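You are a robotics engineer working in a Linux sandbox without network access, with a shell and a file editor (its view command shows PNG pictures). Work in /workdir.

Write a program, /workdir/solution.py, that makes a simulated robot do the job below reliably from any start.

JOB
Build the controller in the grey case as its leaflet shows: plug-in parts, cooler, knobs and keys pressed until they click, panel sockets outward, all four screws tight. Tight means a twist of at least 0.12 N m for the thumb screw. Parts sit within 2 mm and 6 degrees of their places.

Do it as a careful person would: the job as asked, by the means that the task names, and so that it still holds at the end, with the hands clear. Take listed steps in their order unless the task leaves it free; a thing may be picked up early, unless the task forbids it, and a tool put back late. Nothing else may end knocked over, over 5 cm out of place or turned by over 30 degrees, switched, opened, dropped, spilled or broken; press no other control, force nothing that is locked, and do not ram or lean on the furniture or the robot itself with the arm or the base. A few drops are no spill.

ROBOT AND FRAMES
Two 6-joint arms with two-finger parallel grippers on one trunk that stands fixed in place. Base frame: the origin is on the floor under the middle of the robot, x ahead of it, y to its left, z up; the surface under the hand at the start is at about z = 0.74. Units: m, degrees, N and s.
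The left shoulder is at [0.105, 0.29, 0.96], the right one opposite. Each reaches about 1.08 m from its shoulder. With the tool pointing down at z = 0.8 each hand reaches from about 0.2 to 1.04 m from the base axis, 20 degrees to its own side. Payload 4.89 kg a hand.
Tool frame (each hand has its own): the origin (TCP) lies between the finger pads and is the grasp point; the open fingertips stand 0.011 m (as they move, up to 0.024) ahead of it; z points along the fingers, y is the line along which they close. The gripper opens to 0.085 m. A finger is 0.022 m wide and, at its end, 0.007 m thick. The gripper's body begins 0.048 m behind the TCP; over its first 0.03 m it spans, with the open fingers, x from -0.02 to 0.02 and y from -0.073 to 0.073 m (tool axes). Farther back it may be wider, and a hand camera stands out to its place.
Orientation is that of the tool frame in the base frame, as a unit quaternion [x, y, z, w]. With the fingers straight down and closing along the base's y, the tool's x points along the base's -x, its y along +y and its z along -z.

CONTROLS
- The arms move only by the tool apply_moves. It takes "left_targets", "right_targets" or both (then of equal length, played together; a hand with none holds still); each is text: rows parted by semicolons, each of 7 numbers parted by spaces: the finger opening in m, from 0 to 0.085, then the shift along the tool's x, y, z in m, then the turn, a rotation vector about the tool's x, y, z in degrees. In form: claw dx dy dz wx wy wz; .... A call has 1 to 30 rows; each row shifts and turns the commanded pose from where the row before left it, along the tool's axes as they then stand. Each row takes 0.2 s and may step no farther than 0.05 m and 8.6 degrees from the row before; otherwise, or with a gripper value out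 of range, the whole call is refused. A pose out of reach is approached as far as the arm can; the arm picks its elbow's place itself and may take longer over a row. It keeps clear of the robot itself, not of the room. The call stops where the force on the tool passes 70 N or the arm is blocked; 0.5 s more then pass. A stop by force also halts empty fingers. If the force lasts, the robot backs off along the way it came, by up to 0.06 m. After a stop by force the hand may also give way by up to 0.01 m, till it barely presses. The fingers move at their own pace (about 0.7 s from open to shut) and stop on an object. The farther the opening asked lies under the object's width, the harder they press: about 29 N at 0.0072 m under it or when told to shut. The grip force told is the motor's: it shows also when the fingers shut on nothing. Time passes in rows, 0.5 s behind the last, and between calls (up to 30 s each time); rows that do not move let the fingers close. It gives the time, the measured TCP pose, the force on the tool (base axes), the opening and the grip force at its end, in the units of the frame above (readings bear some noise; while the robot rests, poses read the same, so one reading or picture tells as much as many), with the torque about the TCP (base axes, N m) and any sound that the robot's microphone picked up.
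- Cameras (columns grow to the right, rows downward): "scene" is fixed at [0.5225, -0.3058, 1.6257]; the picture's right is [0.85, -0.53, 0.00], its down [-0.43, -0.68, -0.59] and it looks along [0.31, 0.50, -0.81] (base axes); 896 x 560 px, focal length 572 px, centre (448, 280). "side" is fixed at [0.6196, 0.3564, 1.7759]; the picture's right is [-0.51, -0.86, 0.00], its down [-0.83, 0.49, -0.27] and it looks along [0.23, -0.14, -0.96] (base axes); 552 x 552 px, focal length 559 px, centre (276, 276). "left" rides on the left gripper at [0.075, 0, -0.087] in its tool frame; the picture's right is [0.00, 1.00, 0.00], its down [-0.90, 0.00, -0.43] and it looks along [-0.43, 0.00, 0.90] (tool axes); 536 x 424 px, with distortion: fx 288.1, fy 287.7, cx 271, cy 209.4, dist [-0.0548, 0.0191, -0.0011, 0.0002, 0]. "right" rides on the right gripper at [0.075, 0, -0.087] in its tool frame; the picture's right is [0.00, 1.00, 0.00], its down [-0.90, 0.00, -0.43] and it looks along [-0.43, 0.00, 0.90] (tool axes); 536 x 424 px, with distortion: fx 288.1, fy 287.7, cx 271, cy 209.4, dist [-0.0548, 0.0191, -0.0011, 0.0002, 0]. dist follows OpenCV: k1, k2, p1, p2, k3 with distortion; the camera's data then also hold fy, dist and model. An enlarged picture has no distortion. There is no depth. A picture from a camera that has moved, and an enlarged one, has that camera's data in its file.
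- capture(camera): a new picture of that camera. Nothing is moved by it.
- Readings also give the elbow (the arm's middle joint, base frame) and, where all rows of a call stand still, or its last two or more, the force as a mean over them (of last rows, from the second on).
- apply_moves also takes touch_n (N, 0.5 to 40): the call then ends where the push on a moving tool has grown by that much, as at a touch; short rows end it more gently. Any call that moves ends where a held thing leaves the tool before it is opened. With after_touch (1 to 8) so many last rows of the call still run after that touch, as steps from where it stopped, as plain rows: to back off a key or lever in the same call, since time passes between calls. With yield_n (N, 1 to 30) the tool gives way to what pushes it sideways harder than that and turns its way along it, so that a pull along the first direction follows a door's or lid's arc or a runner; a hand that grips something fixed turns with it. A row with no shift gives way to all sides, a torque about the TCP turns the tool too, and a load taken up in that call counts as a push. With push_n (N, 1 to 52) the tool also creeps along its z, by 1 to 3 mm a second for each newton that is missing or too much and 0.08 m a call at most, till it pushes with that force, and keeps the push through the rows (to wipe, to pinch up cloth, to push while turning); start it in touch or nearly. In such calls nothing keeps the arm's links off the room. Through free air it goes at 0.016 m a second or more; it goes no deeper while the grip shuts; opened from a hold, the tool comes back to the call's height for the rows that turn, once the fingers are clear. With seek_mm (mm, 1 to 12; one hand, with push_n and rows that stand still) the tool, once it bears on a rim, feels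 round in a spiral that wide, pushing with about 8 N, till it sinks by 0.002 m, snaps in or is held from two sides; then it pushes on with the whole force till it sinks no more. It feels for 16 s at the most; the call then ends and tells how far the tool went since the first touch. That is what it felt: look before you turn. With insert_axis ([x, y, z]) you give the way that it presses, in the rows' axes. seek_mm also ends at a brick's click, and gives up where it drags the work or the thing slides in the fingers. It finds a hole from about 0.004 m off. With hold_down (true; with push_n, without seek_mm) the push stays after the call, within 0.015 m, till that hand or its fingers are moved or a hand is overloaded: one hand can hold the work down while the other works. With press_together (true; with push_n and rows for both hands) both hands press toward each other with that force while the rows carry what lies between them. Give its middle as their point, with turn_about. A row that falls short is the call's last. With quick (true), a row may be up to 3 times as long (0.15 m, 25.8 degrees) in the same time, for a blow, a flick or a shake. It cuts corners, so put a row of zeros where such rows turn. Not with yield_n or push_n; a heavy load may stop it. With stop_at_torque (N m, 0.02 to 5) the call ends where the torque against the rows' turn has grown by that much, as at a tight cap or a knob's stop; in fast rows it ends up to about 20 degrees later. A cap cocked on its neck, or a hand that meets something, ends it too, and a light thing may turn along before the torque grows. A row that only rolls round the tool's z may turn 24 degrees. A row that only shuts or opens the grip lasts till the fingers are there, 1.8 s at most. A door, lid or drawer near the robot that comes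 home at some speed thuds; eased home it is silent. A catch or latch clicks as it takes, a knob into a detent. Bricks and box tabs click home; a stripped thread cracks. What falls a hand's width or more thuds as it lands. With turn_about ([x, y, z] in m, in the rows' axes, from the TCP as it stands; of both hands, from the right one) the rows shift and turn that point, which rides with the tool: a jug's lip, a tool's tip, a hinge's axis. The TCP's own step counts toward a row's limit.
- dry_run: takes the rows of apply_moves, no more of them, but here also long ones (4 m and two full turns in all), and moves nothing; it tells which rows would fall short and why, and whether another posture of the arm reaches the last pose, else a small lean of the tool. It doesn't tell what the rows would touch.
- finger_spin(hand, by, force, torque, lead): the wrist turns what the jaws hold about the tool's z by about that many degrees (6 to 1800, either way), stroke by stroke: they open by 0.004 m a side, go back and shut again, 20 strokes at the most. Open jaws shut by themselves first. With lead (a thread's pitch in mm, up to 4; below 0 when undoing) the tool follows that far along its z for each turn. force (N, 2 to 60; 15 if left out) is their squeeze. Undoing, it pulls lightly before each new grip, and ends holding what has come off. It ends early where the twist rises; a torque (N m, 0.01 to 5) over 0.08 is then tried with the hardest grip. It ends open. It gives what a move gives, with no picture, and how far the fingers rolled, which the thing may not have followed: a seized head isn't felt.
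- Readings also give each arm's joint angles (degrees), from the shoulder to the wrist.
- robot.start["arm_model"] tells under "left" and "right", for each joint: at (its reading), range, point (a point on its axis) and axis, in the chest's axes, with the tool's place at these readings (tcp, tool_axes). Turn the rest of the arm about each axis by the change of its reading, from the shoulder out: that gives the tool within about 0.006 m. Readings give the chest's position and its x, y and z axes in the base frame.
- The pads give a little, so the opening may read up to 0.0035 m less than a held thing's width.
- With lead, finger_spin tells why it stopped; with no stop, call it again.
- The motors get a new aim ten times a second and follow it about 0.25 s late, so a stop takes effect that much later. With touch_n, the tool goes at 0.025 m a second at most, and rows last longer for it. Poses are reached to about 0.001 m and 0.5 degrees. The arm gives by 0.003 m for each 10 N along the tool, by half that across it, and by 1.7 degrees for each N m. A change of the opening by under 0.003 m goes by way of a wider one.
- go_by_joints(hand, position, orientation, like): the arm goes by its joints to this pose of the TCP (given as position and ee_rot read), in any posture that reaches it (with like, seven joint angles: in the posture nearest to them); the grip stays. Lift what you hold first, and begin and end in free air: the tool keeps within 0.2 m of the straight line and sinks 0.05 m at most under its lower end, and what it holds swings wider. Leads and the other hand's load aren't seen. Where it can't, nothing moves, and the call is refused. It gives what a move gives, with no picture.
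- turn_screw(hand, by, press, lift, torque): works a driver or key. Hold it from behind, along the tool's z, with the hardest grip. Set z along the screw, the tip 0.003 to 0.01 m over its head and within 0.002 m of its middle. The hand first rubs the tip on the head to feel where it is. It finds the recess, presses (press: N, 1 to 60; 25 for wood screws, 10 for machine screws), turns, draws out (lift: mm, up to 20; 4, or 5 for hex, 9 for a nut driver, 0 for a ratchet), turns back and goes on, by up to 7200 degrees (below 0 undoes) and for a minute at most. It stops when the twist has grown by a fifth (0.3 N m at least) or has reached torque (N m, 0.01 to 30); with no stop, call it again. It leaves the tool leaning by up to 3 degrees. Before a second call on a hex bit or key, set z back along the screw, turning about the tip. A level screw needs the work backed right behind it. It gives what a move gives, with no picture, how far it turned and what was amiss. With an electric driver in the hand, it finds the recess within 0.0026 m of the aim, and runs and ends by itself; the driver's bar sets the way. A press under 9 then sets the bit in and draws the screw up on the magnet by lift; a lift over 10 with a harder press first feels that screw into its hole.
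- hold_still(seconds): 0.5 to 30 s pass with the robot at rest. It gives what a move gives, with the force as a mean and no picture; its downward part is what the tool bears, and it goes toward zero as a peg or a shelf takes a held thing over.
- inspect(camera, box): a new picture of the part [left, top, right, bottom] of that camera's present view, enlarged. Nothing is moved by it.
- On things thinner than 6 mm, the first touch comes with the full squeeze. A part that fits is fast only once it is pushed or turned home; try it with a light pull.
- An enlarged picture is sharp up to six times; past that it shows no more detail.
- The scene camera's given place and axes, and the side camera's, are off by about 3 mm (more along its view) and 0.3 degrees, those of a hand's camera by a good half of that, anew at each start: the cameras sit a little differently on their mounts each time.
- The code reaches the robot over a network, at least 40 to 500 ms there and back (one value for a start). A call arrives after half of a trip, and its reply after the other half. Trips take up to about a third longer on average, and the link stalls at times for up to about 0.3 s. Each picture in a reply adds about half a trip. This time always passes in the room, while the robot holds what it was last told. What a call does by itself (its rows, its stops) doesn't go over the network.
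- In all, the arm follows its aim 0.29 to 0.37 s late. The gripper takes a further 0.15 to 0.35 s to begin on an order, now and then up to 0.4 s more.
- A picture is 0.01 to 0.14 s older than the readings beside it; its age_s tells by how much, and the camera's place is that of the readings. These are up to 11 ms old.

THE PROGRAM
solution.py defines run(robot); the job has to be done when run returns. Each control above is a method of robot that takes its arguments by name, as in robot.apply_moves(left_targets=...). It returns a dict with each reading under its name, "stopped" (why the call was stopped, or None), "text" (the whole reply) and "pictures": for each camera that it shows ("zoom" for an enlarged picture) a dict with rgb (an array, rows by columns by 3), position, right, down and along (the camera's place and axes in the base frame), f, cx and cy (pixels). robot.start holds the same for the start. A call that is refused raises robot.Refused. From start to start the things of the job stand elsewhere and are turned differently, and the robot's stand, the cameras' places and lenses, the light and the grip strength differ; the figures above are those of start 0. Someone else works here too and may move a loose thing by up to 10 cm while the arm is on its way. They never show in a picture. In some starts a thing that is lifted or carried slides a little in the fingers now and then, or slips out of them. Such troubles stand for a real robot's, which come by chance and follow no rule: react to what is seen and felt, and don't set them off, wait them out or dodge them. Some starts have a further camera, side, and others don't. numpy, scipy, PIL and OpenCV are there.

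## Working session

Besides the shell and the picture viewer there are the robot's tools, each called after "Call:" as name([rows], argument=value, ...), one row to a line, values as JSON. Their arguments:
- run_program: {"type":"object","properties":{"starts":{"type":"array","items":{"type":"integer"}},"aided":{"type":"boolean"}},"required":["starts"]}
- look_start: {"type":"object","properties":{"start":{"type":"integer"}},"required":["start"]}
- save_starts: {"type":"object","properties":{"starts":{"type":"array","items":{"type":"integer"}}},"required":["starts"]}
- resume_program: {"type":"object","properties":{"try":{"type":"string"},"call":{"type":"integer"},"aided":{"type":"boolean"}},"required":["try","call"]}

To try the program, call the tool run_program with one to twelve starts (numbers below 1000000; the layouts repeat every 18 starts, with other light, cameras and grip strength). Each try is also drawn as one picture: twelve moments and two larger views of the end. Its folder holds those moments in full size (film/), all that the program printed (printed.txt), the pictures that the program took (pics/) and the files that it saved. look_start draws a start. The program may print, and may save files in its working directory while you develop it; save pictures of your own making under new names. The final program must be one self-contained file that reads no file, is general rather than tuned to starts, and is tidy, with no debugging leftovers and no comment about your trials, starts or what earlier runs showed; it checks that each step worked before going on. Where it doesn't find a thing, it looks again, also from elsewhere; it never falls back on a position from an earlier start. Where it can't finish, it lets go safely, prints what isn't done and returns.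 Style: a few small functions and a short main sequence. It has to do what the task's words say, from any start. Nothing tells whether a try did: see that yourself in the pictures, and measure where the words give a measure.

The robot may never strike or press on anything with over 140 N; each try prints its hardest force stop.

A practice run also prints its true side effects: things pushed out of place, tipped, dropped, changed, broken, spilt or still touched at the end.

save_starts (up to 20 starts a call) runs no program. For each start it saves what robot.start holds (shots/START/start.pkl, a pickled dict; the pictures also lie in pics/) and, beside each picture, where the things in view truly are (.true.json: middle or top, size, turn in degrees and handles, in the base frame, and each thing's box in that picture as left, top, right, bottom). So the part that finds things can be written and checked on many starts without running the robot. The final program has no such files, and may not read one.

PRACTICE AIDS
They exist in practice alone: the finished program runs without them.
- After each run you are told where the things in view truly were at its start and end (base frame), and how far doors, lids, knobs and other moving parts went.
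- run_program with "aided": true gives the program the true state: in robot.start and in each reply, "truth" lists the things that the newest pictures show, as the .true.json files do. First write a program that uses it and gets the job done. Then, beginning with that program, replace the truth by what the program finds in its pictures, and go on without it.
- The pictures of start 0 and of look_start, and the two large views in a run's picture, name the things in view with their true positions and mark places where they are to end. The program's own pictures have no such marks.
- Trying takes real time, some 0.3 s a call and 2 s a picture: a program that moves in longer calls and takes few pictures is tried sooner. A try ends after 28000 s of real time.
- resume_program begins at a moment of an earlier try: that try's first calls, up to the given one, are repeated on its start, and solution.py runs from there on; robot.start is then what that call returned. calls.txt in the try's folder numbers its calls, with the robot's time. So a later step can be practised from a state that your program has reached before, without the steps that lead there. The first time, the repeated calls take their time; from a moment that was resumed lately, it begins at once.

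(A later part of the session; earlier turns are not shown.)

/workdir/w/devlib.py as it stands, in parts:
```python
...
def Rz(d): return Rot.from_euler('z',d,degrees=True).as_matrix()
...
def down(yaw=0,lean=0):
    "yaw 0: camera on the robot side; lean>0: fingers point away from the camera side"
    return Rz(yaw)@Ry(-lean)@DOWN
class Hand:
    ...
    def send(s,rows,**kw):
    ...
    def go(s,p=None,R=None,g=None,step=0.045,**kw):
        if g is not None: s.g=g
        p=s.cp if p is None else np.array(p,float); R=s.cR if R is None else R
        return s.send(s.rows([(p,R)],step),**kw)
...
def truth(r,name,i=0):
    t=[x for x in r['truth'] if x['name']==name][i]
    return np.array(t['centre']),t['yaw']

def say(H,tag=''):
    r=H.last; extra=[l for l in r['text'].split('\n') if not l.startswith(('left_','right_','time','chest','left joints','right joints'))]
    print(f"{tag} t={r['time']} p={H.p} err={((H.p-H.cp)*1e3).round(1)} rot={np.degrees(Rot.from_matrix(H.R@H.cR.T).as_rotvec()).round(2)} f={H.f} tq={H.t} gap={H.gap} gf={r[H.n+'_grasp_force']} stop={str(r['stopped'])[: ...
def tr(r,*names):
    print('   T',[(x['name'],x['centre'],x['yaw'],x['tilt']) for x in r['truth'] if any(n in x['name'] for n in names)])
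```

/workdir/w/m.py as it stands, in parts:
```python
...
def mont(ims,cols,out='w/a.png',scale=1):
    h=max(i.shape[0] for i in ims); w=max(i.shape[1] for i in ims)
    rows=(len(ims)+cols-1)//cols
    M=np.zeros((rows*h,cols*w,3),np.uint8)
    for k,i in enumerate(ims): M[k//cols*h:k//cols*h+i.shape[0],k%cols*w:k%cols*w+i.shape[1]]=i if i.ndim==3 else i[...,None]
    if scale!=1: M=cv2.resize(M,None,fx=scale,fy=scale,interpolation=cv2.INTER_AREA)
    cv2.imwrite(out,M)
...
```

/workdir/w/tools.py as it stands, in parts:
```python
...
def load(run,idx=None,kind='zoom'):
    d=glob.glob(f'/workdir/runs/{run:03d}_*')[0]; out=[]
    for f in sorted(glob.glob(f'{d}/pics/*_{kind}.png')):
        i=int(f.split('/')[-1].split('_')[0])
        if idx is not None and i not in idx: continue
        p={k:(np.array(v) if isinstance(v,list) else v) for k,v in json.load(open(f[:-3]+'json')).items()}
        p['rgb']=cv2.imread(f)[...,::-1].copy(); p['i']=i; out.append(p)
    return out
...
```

```bash
cd /workdir; ls; ls w; ls runs; cat w/devlib.py; cat w/t7.py
```

```text
pics
runs
shots
solution.py
start0
w
a.png
an5.py
b.png
c.png
cal4.py
devlib.py
fb.py
fc.py
fp.py
fr.py
m.py
m0.png
m1.png
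m2.png
mont.py
oc.py
pfit.py
reach.py
t1.py
t2.py
t3.py
t4.py
t5.py
t6.py
t7.py
tab.py
tools.py
002_start7
003_start7
004_start3
005_start0
006_start6
007_start16
008_start3
009_start3
010_start12
010_start14
010_start6
010_start9
import numpy as np, cv2, time, pickle
from scipy.spatial.transform import Rotation as Rot
CAM_P=np.array([0.075,0,-0.087]); CAM_A=np.radians(25.48)
def Rz(d): return Rot.from_euler('z',d,degrees=True).as_matrix()
def Ry(d): return Rot.from_euler('y',d,degrees=True).as_matrix()
def Rx(d): return Rot.from_euler('x',d,degrees=True).as_matrix()
DOWN=np.diag([-1.,1,-1])
def down(yaw=0,lean=0):
    "yaw 0: camera on the robot side; lean>0: fingers point away from the camera side"
    return Rz(yaw)@Ry(-lean)@DOWN
class Hand:
    def __init__(s,robot,name):
        s.r=robot; s.n=name; s.take(robot.start); s.g=min(0.085,s.gap); s.cp,s.cR=s.p,s.R
    def take(s,r):
        s.last=r; n=s.n
        s.p=np.array(r[n+'_position']); s.R=Rot.from_quat(r[n+'_ee_rot']).as_matrix()
        s.f=np.array(r[n+'_ft_force']); s.t=np.array(r[n+'_torque']); s.gap=r[n+'_finger_gap']; s.q=r[n+'_joint angles']
        return r
    def rows(s,way,step=0.045,turn=8):
        p,R=s.cp,s.cR; out=[]
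        for p1,R1 in way:
            rv=Rot.from_matrix(R.T@R1).as_rotvec()
            n=max(1,int(np.ceil(max(np.linalg.norm(p1-p)/step,np.degrees(np.linalg.norm(rv))/turn))))
            d=(p1-p)/n; dR=Rot.from_rotvec(rv/n).as_matrix()
            for i in range(n):
                out.append([s.g,*(R.T@d),*np.degrees(rv/n)]); R=R@dR
            p=p1
        return out
    def send(s,rows,**kw):
        for i in range(0,len(rows),30):
            txt='; '.join(' '.join(f'{v:.6f}' for v in r) for r in rows[i:i+30])
            r=s.take(s.r.apply_moves(**{s.n+'_targets':txt},**kw))
            for w in rows[i:i+30]:
                s.cp=s.cp+s.cR@w[1:4]; s.cR=s.cR@Rot.from_rotvec(w[4:],degrees=True).as_matrix()
            if r['stopped'] or 'push_n' in kw:
                s.cp,s.cR=s.p,s.R; break
        return r
    def go(s,p=None,R=None,g=None,step=0.045,**kw):
        if g is not None: s.g=g
        p=s.cp if p is None else np.array(p,float); R=s.cR if R is None else R
        return s.send(s.rows([(p,R)],step),**kw)
    def grip(s,g):
        s.g=g; return s.send([[g,0,0,0,0,0,0]])
    def cam(s):
        c,sn=np.cos(CAM_A),np.sin(CAM_A)
        return s.p+s.R@CAM_P, s.R@np.array([[0,1,0],[-c,0,-sn],[-sn,0,c]]).T
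    def view(s,target,yaw,lean,dist):
        R=down(yaw,lean); along=R@np.array([-np.sin(CAM_A),0,np.cos(CAM_A)])
        return np.array(target)-dist*along-R@CAM_P,R
    def zoom(s,pt,k):
        c,M=s.cam(); v=M.T@(np.array(pt)-c); u=271+288*v[0]/v[2]; w=209.4+288*v[1]/v[2]
        hw,hh=268/k,212/k
        u=np.clip(u,hw,536-hw); w=np.clip(w,hh,424-hh)
        return s.r.inspect(camera=s.n,box=[int(u-hw),int(w-hh),int(u+hw),int(w+hh)])['pictures']['zoom']
def truth(r,name,i=0):
    t=[x for x in r['truth'] if x['name']==name][i]
    return np.array(t['centre']),t['yaw']

def say(H,tag=''):
    r=H.last; extra=[l for l in r['text'].split('\n') if not l.startswith(('left_','right_','time','chest','left joints','right joints'))]
    print(f"{tag} t={r['time']} p={H.p} err={((H.p-H.cp)*1e3).round(1)} rot={np.degrees(Rot.from_matrix(H.R@H.cR.T).as_rotvec()).round(2)} f={H.f} tq={H.t} gap={H.gap} gf={r[H.n+'_grasp_force']} stop={str(r['stopped'])[:60]}",*[e[:150] for e in extra if not e.startswith('stop')])
def tr(r,*names):
    print('   T',[(x['name'],x['centre'],x['yaw'],x['tilt']) for x in r['truth'] if any(n in x['name'] for n in names)])
def run(robot):
    t0=time.time()
    L=Hand(robot,'left'); Rr=Hand(robot,'right'); st=robot.start
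    Rr.go([.4,-.5,1.05])
    for p,lean in[((.70,.42,1.0),0),((.80,.42,.98),5),((.80,.18,.98),5),((.76,-.04,.98),12),((.68,-.04,1.0),0)]:
        L.go(p,down(0,lean)); robot.inspect(camera='left',box=[0,0,536,424]); robot.inspect(camera='left',box=[134,30,402,242])
    c,yaw=truth(st,'controller case')
    P=lambda a,b,z=0:np.array([c[0],c[1],.74])+Rz(yaw)@[a,b,z]
    L.go(P(-.098,0,.09),down(yaw+90),g=.03)
    L.go(P(-.098,0,.048),step=.01,touch_n=8)
    L.grip(0)
    L.go([.665,.28,L.cp[2]],down(0),step=.015); say(L,'drag')
    L.grip(.03); L.go(L.cp+[0,0,.08])
    c,yaw=truth(st,'input panel')
    R=down(yaw+90,22); p=P(-.035,-.022,.013+.004)-.011*R[:,2]
    L.go(p+[-.01,0,.05],R,g=.085); say(L); L.go(p+[0,0,.008]);
    L.go(p-[0,0,.008],step=.002,touch_n=8); say(L,'press'); tr(L.last,'input p')
    L.go(L.cp+[0,.06,0],step=.01); say(L,'slide'); tr(robot.capture(camera='side'),'input p')
    L.go([.80,.15,L.cp[2]],down(0,22),step=.01); say(L,'slide'); tr(robot.capture(camera='side'),'input p')
    L.go(L.cp+[0,0,.08])
    for g in(0,.02,.04,.06,.085):
        L.go([.88,-.06,.79],down(0,0),g=g) if False else L.go([.665,.18,.82],down(0),g=g); L.go([.665,.18,.775])
        L.go([.665,.18,.74],step=.002,touch_n=3); say(L,f'tip {g}')
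    L.go([.665,.18,.85])
    robot.inspect(camera='left',box=[0,0,536,424])
    Rr.go(*Rr.view([.665,.18,.87],90,55,.25)); 
    for g in(.085,.04,.01): L.grip(g); Rr.zoom([.665,.18,.88],1.6)
    print('real',time.time()-t0,t0)
```

```bash
cd /workdir; cat w/tools.py w/pfit.py w/m.py w/reach.py; cat w/fb.py
```

```text
import numpy as np,cv2,json,glob,sys
from scipy.spatial.transform import Rotation as Rot
from m import mont
def Rz(d): return Rot.from_euler('z',d,degrees=True).as_matrix()
def load(run,idx=None,kind='zoom'):
    d=glob.glob(f'/workdir/runs/{run:03d}_*')[0]; out=[]
    for f in sorted(glob.glob(f'{d}/pics/*_{kind}.png')):
        i=int(f.split('/')[-1].split('_')[0])
        if idx is not None and i not in idx: continue
        p={k:(np.array(v) if isinstance(v,list) else v) for k,v in json.load(open(f[:-3]+'json')).items()}
        p['rgb']=cv2.imread(f)[...,::-1].copy(); p['i']=i; out.append(p)
    return out
def cam(p,d=np.zeros(6)):
    M=np.array([p['right'],p['down'],p['along']]).T; U,_,V=np.linalg.svd(M); M=U@V
    return p['position']*1e3+M@d[:3], M@Rot.from_rotvec(d[3:],degrees=True).as_matrix()
def proj(p,X,d=np.zeros(6)):
    c,M=cam(p,d); v=(X-c)@M
    return v[...,:2]/v[...,2:]*p['f']+[p['cx']-.5,p['cy']-.5]
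def ortho(pics,o,yaw,z,ext,res,d=np.zeros(6),tick=10):
    x0,x1,y0,y1=ext
    xs=np.arange(x0,x1,res); ys=np.arange(y1,y0,-res)
    G=np.stack([*np.meshgrid(xs,ys),np.full((len(ys),len(xs)),z)],-1)@Rz(yaw).T+o
    out=np.zeros(G.shape,np.uint8); best=np.zeros(G.shape[:2])
    for p in pics:
        uv=proj(p,G,d).astype(np.float32); h,w=p['rgb'].shape[:2]
        m=np.minimum(np.minimum(uv[...,0],w-1-uv[...,0]),np.minimum(uv[...,1],h-1-uv[...,1]))
        im=cv2.remap(p['rgb'],uv[...,0],uv[...,1],cv2.INTER_LINEAR); k=m>best; out[k]=im[k]; best[k]=m[k]
    out=out[...,::-1].copy()
    if tick:
        for x in range(int(np.ceil(x0/tick))*tick,int(x1)+1,tick):
            u=int(round((x-x0)/res)); cv2.putText(out,str(x),(u+2,12),0,.4,(0,255,255),1)
            for y in range(int(np.ceil(y0/tick))*tick,int(y1)+1,tick):
                v=int(round((y1-y)/res)); cv2.drawMarker(out,(u,v),(0,255,255),0,5); cv2.putText(out,str(y),(2,v-2),0,.4,(0,255,255),1)
    return out
from tools import *
from scipy.optimize import least_squares
def seg(a,b,n=8,pol=0):
    a=np.array(a,float);b=np.array(b,float); t=np.linspace(.12,.88,n)[:,None]
    return np.c_[a+(b-a)*t,np.tile((b-a)/np.linalg.norm(b-a),(n,1)),np.full(n,pol)]
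def rect(x,y,z,w,h,n=8,pol=0,sides=(0,1,2,3)):
    c=[(x-w/2,y-h/2,z),(x+w/2,y-h/2,z),(x+w/2,y+h/2,z),(x-w/2,y+h/2,z)]
    return np.vstack([seg(c[i],c[(i+1)%4],n,pol) for i in sides])
def ring(x,y,z,r,n=16,pol=0):
    a=np.arange(n)*2*np.pi/n
    return np.c_[x+r*np.cos(a),y+r*np.sin(a),np.full(n,z),-np.sin(a),np.cos(a),np.zeros(n),np.full(n,pol)]
def hidden(X,c,boxes):
    if not len(boxes): return np.zeros(len(X),bool)
    B=np.array(boxes,float); lo=np.c_[B[:,0]-B[:,2]/2,B[:,1]-B[:,3]/2,B[:,4]]; hi=np.c_[B[:,0]+B[:,2]/2,B[:,1]+B[:,3]/2,B[:,5]]
    D=c-X; D/=np.linalg.norm(D,axis=1)[:,None]; D=D+1e-9
    a=(lo[None]-X[:,None])/D[:,None]; b=(hi[None]-X[:,None])/D[:,None]
    t0=np.maximum(np.minimum(a,b).max(2),0); t1=np.maximum(a,b).min(2)
    return (t1>t0+.8).any(1)
def world(E,o):
    R=Rz(o[3]); return E[:,:3]@R.T+o[:3],E[:,3:6]@R.T
def measure(p,uv,n,pol,rng):
    if 'g' not in p: p['g']=cv2.GaussianBlur(p['rgb'].astype(np.float32),(0,0),.8)
    s=np.arange(-rng-1,rng+1.01,.5); t=np.c_[n[:,1],-n[:,0]]; prof=0
    for k in(-2,0,2):
        q=(uv+k*t)[:,None]+s[None,:,None]*n[:,None]; prof=prof+cv2.remap(p['g'],q[...,0].astype(np.float32),q[...,1].astype(np.float32),cv2.INTER_LINEAR)/3
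    d=prof[:,2:]-prof[:,:-2]; g=np.linalg.norm(d,axis=2); g=np.where(pol[:,None]*d.sum(2)<0,0,g); s=s[1:-1]
    k=(g*np.exp(-.5*(s/rng*1.2)**2))[:,1:-1].argmax(1)+1; i=np.arange(len(k))
    for _ in range(2): k=np.clip(k+(g[i,k+1]>g[i,k])-1*(g[i,k-1]>g[i,k]),1,len(s)-2)
    a,b,c=g[i,k-1],g[i,k],g[i,k+1]
    return s[k]+.25*np.clip((a-c)/np.minimum(a-2*b+c,-1e-6),-1,1),b
def pfit(pics,model,par,fixed=(),rngs=(12,8,5,3,3),boxes=None,show=True,gmin=5):
    "par: dict; model(par)->list of (edges,pose(4),boxes)"
    names=[k for k in par if k not in fixed]; x0=np.array([par[k] for k in names],float)
    def ev(x):
        q=dict(par); q.update(zip(names,x)); d=np.array([q.get('d%d'%i,0) for i in range(6)])
        return q,d,model(q)
    def pr(p,X,d,q): 
        c=np.array([p['cx']-.5,p['cy']-.5]); return (proj(p,X,d)-c)*(1+q.get('fs',0)/100)+c
    x=x0.copy()
    for rng in rngs:
        q,d,ms=ev(x); obs=[]
        W=[world(E,o) for E,o,B in ms]; X=np.vstack([w[0] for w in W]); T=np.vstack([w[1] for w in W]); pol=np.concatenate([E[:,6] for E,o,B in ms])
        for p in pics:
            c,_=cam(p,d); hid=np.zeros(len(X),bool)
            for E,o,B in ms: hid|=hidden((X-o[:3])@Rz(o[3]),(c-o[:3])@Rz(o[3]),B)
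            uv=pr(p,X,d,q); t=pr(p,X+.1*T,d,q)-uv; t/=np.linalg.norm(t,axis=1)[:,None]; n=np.c_[t[:,1],-t[:,0]]
            h,w=p['rgb'].shape[:2]; k=np.nonzero(~hid&(uv>5).all(1)&(uv<[w-5,h-5]).all(1))[0]
            if not len(k): continue
            s,g=measure(p,uv[k],n[k],pol[k],rng); ok=g>gmin
            obs.append((p,k[ok],(uv[k]+s[:,None]*n[k])[ok],n[k][ok]))
        def f(x):
            q,d,ms=ev(x); X=np.vstack([world(E,o)[0] for E,o,B in ms])
            return np.r_[np.concatenate([((pr(p,X[k],d,q)-m)*n).sum(1) for p,k,m,n in obs]),(x-x0)*.05]
        r=least_squares(f,x,loss='cauchy',f_scale=max(.6,rng/5),max_nfev=12); x=r.x
    q,d,ms=ev(x); sd=np.sqrt(np.diag(np.linalg.inv(r.jac.T@r.jac)))*.6
    if show: print('med',np.median(abs(r.fun)).round(2),len(r.fun),' '.join(f'{k}={v:.2f}({s:.2f})' for k,v,s in zip(names,x,sd)))
    X=np.vstack([world(E,o)[0] for E,o,B in ms]); ims={}
    for p,k,m,n in obs:
        im=p['rgb'][...,::-1].copy(); uv=pr(p,X[k],d,q); e=abs(((uv-m)*n).sum(1))
        for u,ee in zip(uv,e): cv2.circle(im,(int(u[0]*8),int(u[1]*8)),10,(0,255,0) if ee<1 else (0,0,255),-1,cv2.LINE_AA,3)
        ims[p['i']]=im
    return q,ims
class A(dict): __getattr__=dict.__getitem__
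import sys,cv2,glob,numpy as np
def mont(ims,cols,out='w/a.png',scale=1):
    h=max(i.shape[0] for i in ims); w=max(i.shape[1] for i in ims)
    rows=(len(ims)+cols-1)//cols
    M=np.zeros((rows*h,cols*w,3),np.uint8)
    for k,i in enumerate(ims): M[k//cols*h:k//cols*h+i.shape[0],k%cols*w:k%cols*w+i.shape[1]]=i if i.ndim==3 else i[...,None]
    if scale!=1: M=cv2.resize(M,None,fx=scale,fy=scale,interpolation=cv2.INTER_AREA)
    cv2.imwrite(out,M)
if __name__=='__main__':
    d=glob.glob(f'runs/{int(sys.argv[1]):03d}_*')[0]; cols=int(sys.argv[2]); ims=[]; sc=1
    for a in sys.argv[3:]:
        if a[0]=='s': sc=float(a[1:]); continue
        for f in sorted(glob.glob(f'{d}/pics/{int(a):03d}_*.png')):
            im=cv2.imread(f); cv2.putText(im,a,(4,16),0,.55,(0,255,255),1); ims.append(im)
    mont(ims,cols,scale=sc)
from devlib import *
import json
def stretch(side,p,R):
    z=R[:,2]; W=p-.242*z-[.06,.42*side,.96]; r=np.hypot(*W[:2])
    a=np.arctan2(W[1],W[0])+side*np.arcsin(.134/r); rad=np.array([np.cos(a),np.sin(a),0]); u=np.array([-np.sin(a),np.cos(a),0])
    a5=np.cross(z,u); a5/=np.linalg.norm(a5); V=W-.1*a5
    return np.hypot(V@rad,V[2])
if __name__=='__main__':
  print(stretch(1,np.array([0.5829, 0.4605, 1.0314]),down(0)),np.sqrt(.425**2+.392**2+2*.425*.392*np.cos(np.radians(102.2))))
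  for s in range(18):
    T=json.load(open(f'../shots/{s}/pics/000_side.true.json'))['things']; g=lambda n,i=0:[(np.array(x['centre']),x['yaw']) for x in T if x['name']==n][i]
    out=f'{s:2d} '
    for n in('input panel','output panel'):
        c,yaw=g(n); e=Rz(yaw)[:,0]
        for side in(-1,1):
            for off in (.0,.06):
                best='--'
                for lean in range(0,65,5):
                    p=c*[1,1,0]+[0,0,.772]-side*off*e; R=down(yaw+(180 if side<0 else 0),lean); p=p-.02*R[:,2]
                    if max(stretch(side,p+[0,0,dz],R) for dz in(0,.03))<.811: best=f'{lean:2d}';break
                out+=best+' '
        out+='| '
    for n,side in(('thumb screw',-1),('case fan',1),('radio card',1),('input card',1),('backup battery',1)):
        c,yaw=g(n); p=c*[1,1,0]+[0,0,.785]
        out+=f'{n[:5]} {stretch(side,p,down(0)):.3f} {stretch(side,p+[0,0,.03],down(0)):.3f}  '
    print(out)
from pfit import *
P=load(4)
def model(q):
    q=A(q); E=[rect(0,0,0,164,104,20)]
    for s in(1,-1):
        E+=[ring(s*q.hx,s*q.hy,0,q.hr,pol=1),ring(s*q.hx,s*q.hy,0,q.hi,pol=-1)]
        E+=[rect(s*q.cx,q.cy,q.cz,q.cw,q.cl,pol=1)]
        E+=[ring(s*q.s1,q.sy,q.sz1,q.sr1),ring(s*q.s2,q.sy,q.sz2,q.sr2),ring(q.px+s*q.pd,q.py,q.pz,q.pr,8,pol=1)]
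        for x in(q.s1,q.s2): E+=[rect(s*x,q.sy,q.bz,q.bw,q.bw,4)]
    E+=[rect(q.ax,q.ay,q.az,q.aw,q.ah),rect(q.px,q.py,q.qz,q.qw,q.qw)]
    B=[(q.ax,q.ay,q.aw,q.ah,0,q.az)]+[(x,q.sy,9,9,0,44) for x in(-54,-18,18,54)]+[(x,q.sy,q.bw,q.bw,0,q.bz) for x in(-54,-18,18,54)]
    for n in 'uvw':
        x,y,w,h=[q[n+k] for k in 'xywh']; E+=[rect(x,y,q.kz,w,h),rect(x,y,0,w,h)]; B+=[(x,y,w,h,0,q.kz)]
    return [(np.vstack(E),np.array([q.X,q.Y,q.Z,q.yaw]),B)]
par=dict(X=682.6,Y=474.6,Z=755.4,yaw=-85.9,d0=.73,d1=-1.44,d2=-1.2,d3=.02,d4=-.19,d5=.12,fs=0,hx=75,hy=45,hr=4.2,hi=2.4,cx=16,cy=30.5,cz=7,cw=8,cl=34,s1=18,s2=54,sy=-36,sz1=48,sz2=51.4,sr1=1.2,sr2=1.2,px=52,py=-5,pd=16,pz=9,pr=.7,bz=8,bw=13,ax=0,ay=-6,az=14,aw=30,ah=20,qz=1.5,qw=18,kz=7,ux=-56,uy=32,uw=30,uh=13,vx=54,vy=32,vw=22,vh=13,wx=-56,wy=-4,ww=20,wh=13)
q,ims=pfit(P,model,par,rngs=(14,10,8,5,3,3))
k=sorted(ims); mont([ims[i] for i in k[:6]+k[12:18]],4,'a.png',.75)
```

View /workdir/start0/pics/000_scene.png

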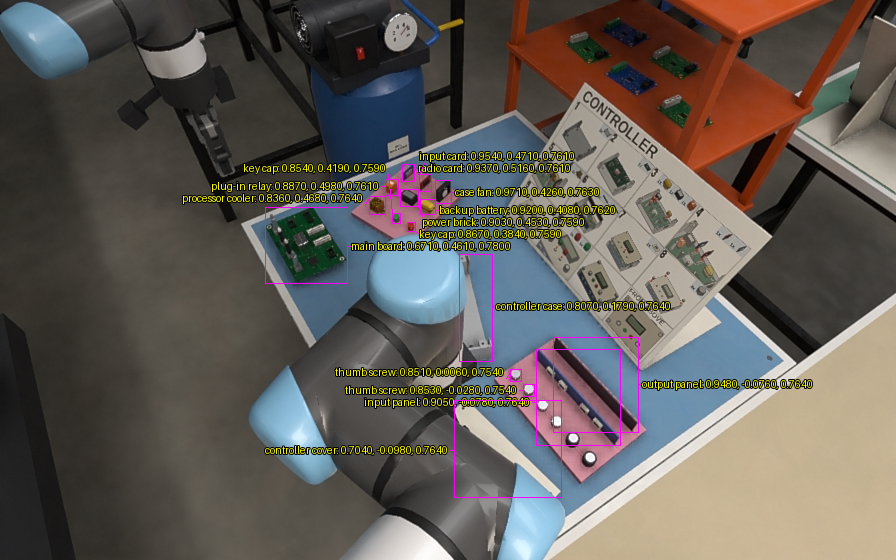

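```bash
cd /workdir/w; python3 reach.py; cat tab.py; python3 - <<'E'
import json
for s in range(18):
    T=json.load(open(f'../shots/{s}/pics/000_side.true.json'))['things']
    g=lambda n:[(x['centre'][:2],x['yaw']) for x in T if x['name']==n][0]
    print(s,*[g(n) for n in('controller case','input panel','controller cover','main board','power brick')])
E
```

```text
0.5137279955621662 0.5136882107086599
 0  0  0 30 20 | 35 25 -- 40 | thumb 0.791 0.794  case  0.804 0.807  radio 0.775 0.778  input 0.788 0.791  backu 0.753 0.756  
 1  0  0 20  5 | 25 10 45 30 | thumb 0.802 0.805  case  0.806 0.809  radio 0.778 0.781  input 0.790 0.793  backu 0.755 0.758  
 2  5  0 40 25 | 45 30 -- 60 | thumb 0.800 0.803  case  0.762 0.766  radio 0.785 0.789  input 0.773 0.776  backu 0.709 0.713  
 3 20  5 -- -- | 40 25 -- -- | thumb 0.857 0.860  case  0.789 0.792  radio 0.758 0.761  input 0.772 0.775  backu 0.738 0.742  
 4 -- -- 25 15 | -- -- 45 30 | thumb 0.814 0.817  case  0.797 0.800  radio 0.822 0.824  input 0.808 0.811  backu 0.745 0.748  
 5  0  0 25 10 | 10  0 50 30 | thumb 0.764 0.767  case  0.774 0.777  radio 0.787 0.790  input 0.779 0.782  backu 0.720 0.724  
 6 15  5 -- -- | 45 30 -- -- | thumb 0.838 0.841  case  0.774 0.777  radio 0.750 0.753  input 0.760 0.764  backu 0.722 0.726  
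 7 15  5 -- -- | 40 25 -- -- | thumb 0.838 0.841  case  0.766 0.769  radio 0.781 0.784  input 0.772 0.775  backu 0.712 0.716  
 8  0  0 40 25 | 20 10 -- -- | thumb 0.792 0.795  case  0.772 0.775  radio 0.814 0.817  input 0.792 0.795  backu 0.722 0.726  
 9  5  0 45 30 | 40 30 -- -- | thumb 0.802 0.805  case  0.774 0.777  radio 0.805 0.808  input 0.788 0.791  backu 0.722 0.725  
10  0  0 -- -- | 10  0 -- -- | thumb 0.821 0.824  case  0.776 0.779  radio 0.773 0.776  input 0.774 0.777  backu 0.723 0.726  
11  0  0 35 20 | 25 10 -- 55 | thumb 0.797 0.800  case  0.793 0.796  radio 0.754 0.757  input 0.772 0.775  backu 0.743 0.747  
12  5  0 50 30 | -- -- -- -- | thumb 0.798 0.801  case  0.756 0.759  radio 0.780 0.783  input 0.766 0.769  backu 0.703 0.706  
13  0  0 40 30 | 20 10 -- -- | thumb 0.800 0.803  case  0.798 0.801  radio 0.777 0.780  input 0.786 0.789  backu 0.746 0.749  
14 -- -- 35 20 | -- -- -- 40 | thumb 0.809 0.812  case  0.754 0.757  radio 0.756 0.759  input 0.754 0.757  backu 0.700 0.703  
15 25 -- 30 15 | -- -- 45 25 | thumb 0.781 0.784  case  0.802 0.805  radio 0.768 0.771  input 0.783 0.786  backu 0.753 0.756  
16  0  0 40 25 | 25 10 -- -- | thumb 0.785 0.789  case  0.753 0.756  radio 0.750 0.753  input 0.750 0.753  backu 0.699 0.703  
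17  0  0 40 25 | 30 20 -- -- | thumb 0.792 0.795  case  0.804 0.807  radio 0.812 0.815  input 0.807 0.810  backu 0.750 0.753  
import json,glob,numpy as np
for s in range(18):
    d={}
    for c in ['side','scene','left','right']:
        t=json.load(open(f'shots/{s}/pics/000_{c}.true.json'))
        if len(t['things'])>len(d): d=t['things']
    print(s,len(d),' | '.join(f"{x['name'].split()[-1][:5]} {x['centre'][0]:.3f} {x['centre'][1]:.3f} {x['yaw']:.0f}" for x in d if x['name'] in('controller case','main board','controller cover','power brick','input panel')))
    print('      ',[ (x['name'][:7],x['yaw']) for x in d if x['name'] not in('controller case','main board','controller cover')])
0 ([0.807, 0.179], -112.0) ([0.905, -0.078], -87.0) ([0.704, -0.098], -79.0) ([0.671, 0.461], -91.0) ([0.903, 0.453], -70.0)
1 ([0.808, 0.203], -74.0) ([0.889, -0.043], -91.0) ([0.687, -0.07], -79.0) ([0.701, 0.454], -101.0) ([0.906, 0.455], -70.0)
2 ([0.861, 0.184], -97.0) ([0.916, -0.084], -88.0) ([0.723, -0.086], -85.0) ([0.677, 0.459], -66.0) ([0.888, 0.423], -105.0)
3 ([0.824, 0.205], -89.0) ([0.93, -0.032], -99.0) ([0.722, -0.057], -78.0) ([0.683, 0.474], -86.0) ([0.887, 0.467], -67.0)
4 ([0.816, 0.204], -95.0) ([0.925, -0.04], -79.0) ([0.704, -0.088], -75.0) ([0.67, 0.447], -78.0) ([0.923, 0.453], -103.0)
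5 ([0.892, 0.187], -105.0) ([0.883, -0.095], -87.0) ([0.688, -0.105], -96.0) ([0.707, 0.425], -81.0) ([0.892, 0.454], -96.0)
6 ([0.897, 0.179], -65.0) ([0.943, -0.089], -97.0) ([0.754, -0.094], -87.0) ([0.664, 0.396], -83.0) ([0.875, 0.46], -72.0)
7 ([0.875, 0.18], -104.0) ([0.945, -0.097], -98.0) ([0.706, -0.083], -72.0) ([0.67, 0.494], -94.0) ([0.886, 0.457], -97.0)
8 ([0.839, 0.214], -82.0) ([0.903, -0.093], -92.0) ([0.71, -0.108], -96.0) ([0.664, 0.397], -92.0) ([0.91, 0.455], -115.0)
9 ([0.875, 0.166], -84.0) ([0.917, -0.088], -89.0) ([0.696, -0.117], -105.0) ([0.668, 0.39], -79.0) ([0.904, 0.391], -112.0)
10 ([0.884, 0.19], -78.0) ([0.905, -0.089], -107.0) ([0.696, -0.05], -82.0) ([0.687, 0.387], -110.0) ([0.887, 0.436], -87.0)
11 ([0.879, 0.149], -90.0) ([0.902, -0.076], -91.0) ([0.678, -0.042], -79.0) ([0.668, 0.423], -82.0) ([0.89, 0.405], -66.0)
12 ([0.864, 0.181], -83.0) ([0.923, -0.101], -87.0) ([0.686, -0.071], -111.0) ([0.674, 0.379], -84.0) ([0.881, 0.402], -106.0)
13 ([0.858, 0.18], -72.0) ([0.903, -0.085], -94.0) ([0.704, -0.104], -78.0) ([0.646, 0.463], -94.0) ([0.901, 0.435], -75.0)
14 ([0.803, 0.185], -75.0) ([0.938, -0.07], -78.0) ([0.686, -0.07], -108.0) ([0.689, 0.418], -91.0) ([0.867, 0.437], -90.0)
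15 ([0.817, 0.199], -96.0) ([0.917, -0.081], -75.0) ([0.699, -0.046], -97.0) ([0.644, 0.376], -88.0) ([0.9, 0.449], -66.0)
16 ([0.886, 0.206], -76.0) ([0.903, -0.099], -90.0) ([0.68, -0.08], -107.0) ([0.677, 0.465], -77.0) ([0.864, 0.447], -86.0)
17 ([0.851, 0.182], -112.0) ([0.909, -0.095], -89.0) ([0.7, -0.086], -91.0) ([0.711, 0.428], -78.0) ([0.92, 0.423], -95.0)
```

```bash
cd /workdir/w; python3 - <<'E'
import cv2,glob
from m import mont
ims=[cv2.imread(f'../shots/{s}/pics/000_side.png') for s in (0,3,6,9,12,14)]
mont(ims,3,'a.png',1)
E
```

```text
(no output)
```

View /workdir/w/a.png

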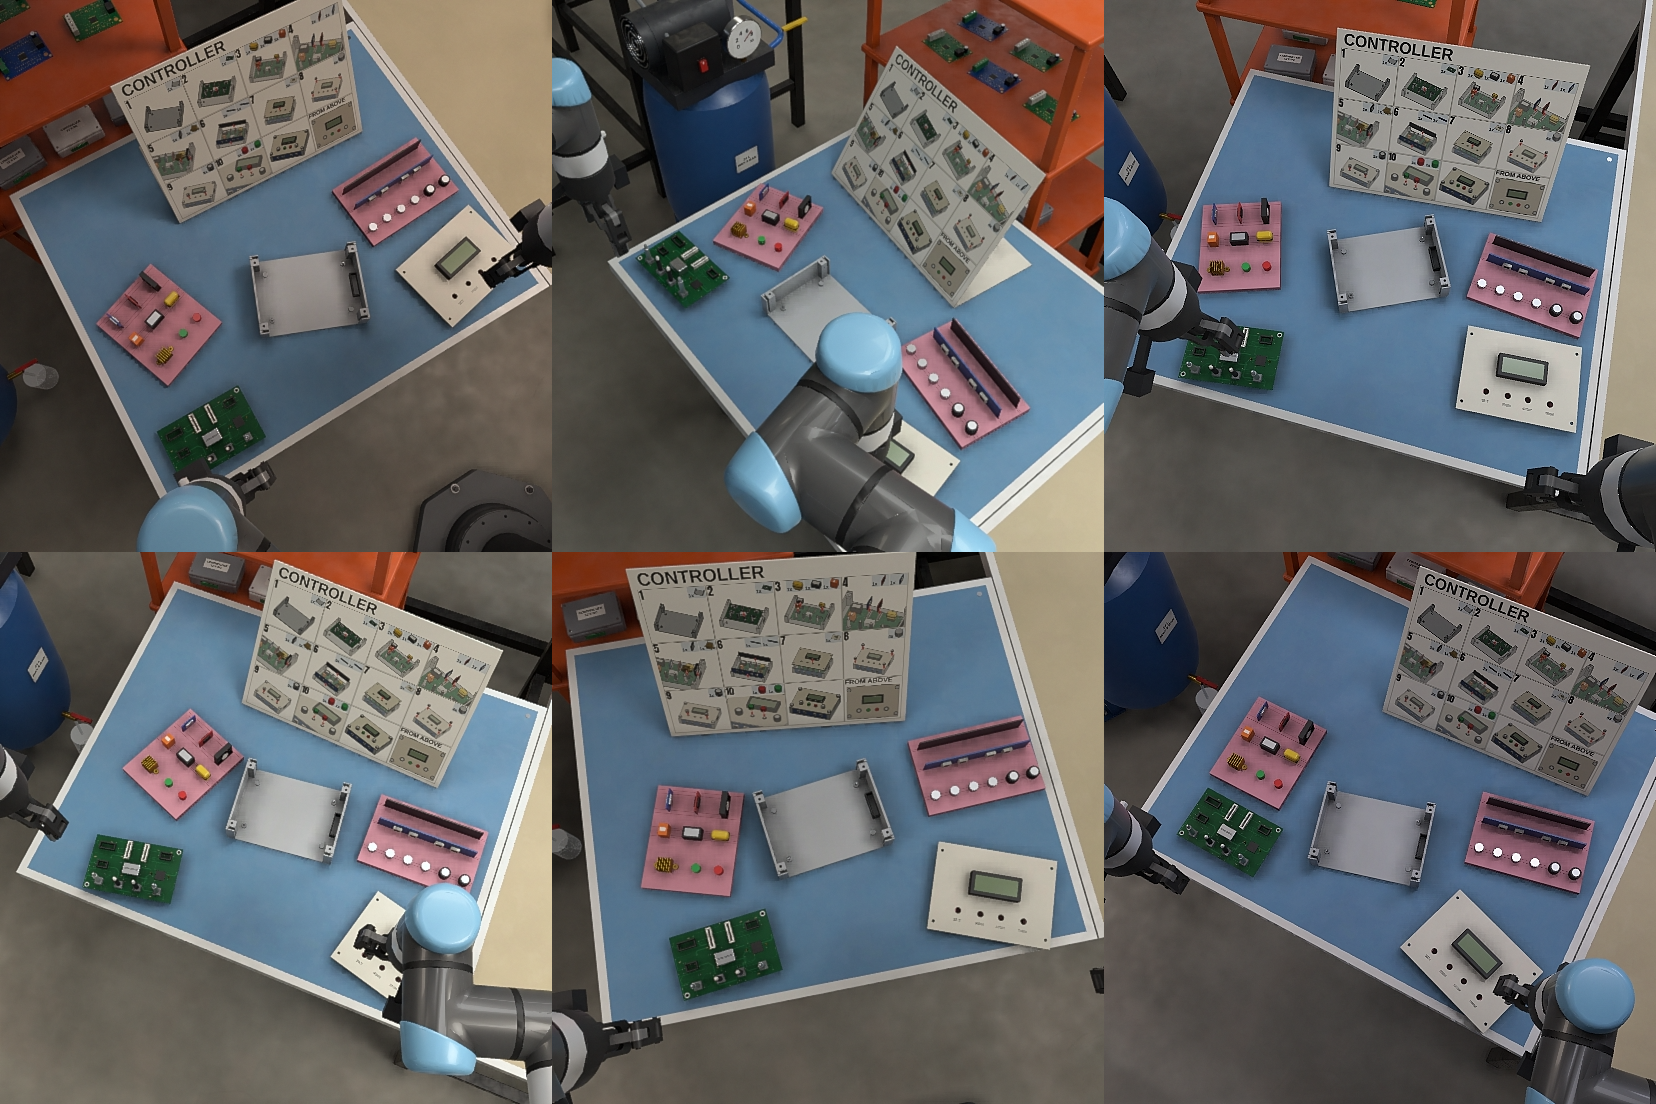

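```bash
cd /workdir; cat > w/t8.py <<'E'
def run(robot):
    L=Hand(robot,'left'); Rr=Hand(robot,'right'); st=robot.start
    Rr.go([.4,-.5,1.05])
    def T(*n): tr(robot.capture(camera='scene'),*n)
    c,yaw=truth(st,'controller case')
    P=lambda a,b,z=0:np.array([c[0],c[1],.74])+Rz(yaw)@[a,b,z]
    L.go(P(0,0,.09),down(yaw+90),g=.07)
    L.go(P(0,0,.028)); 
    L.send([[L.g,0,0,0,0,0,0]]*4,push_n=30,hold_down=True); say(L,'press')
    p0=L.cp.copy(); goal=np.array([.67,.18,p0[2]])
    L.go((p0+goal)/2,down((yaw+90)/2),step=.01,push_n=30,hold_down=True); say(L,'drag'); T('ler case')
    L.go([.67,.18,L.cp[2]],down(0),step=.01,push_n=30); say(L,'drag'); T('ler case')
    L.go(L.cp+[0,0,.09])
    c,yaw=truth(st,'input panel')
    R=down(yaw+90,25); p=P(-.002,-.031,.013)-.0245*R[:,2]-.011*R[:,0]
    L.go(p+[-.02,0,.06],R,g=.0); L.go(p-.006*R[:,2]); say(L)
    robot.inspect(camera='scene',box=[300,200,750,480])
    L.send([[L.g,0,0,0,0,0,0]]*4,push_n=15,hold_down=True); say(L,'press'); T('input p')
    L.go(L.cp+[0,.08,0],step=.01,push_n=15,hold_down=True); say(L,'slide'); T('input p')
    L.go([.82,.15,L.cp[2]],step=.01,push_n=15); say(L,'slide'); T('input p')
    L.go(L.cp-.08*R[:,2]); T('input p')
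    robot.inspect(camera='left',box=[0,0,536,424])
E
cat w/devlib.py w/t8.py > solution.py
```

```text
(no output)
```

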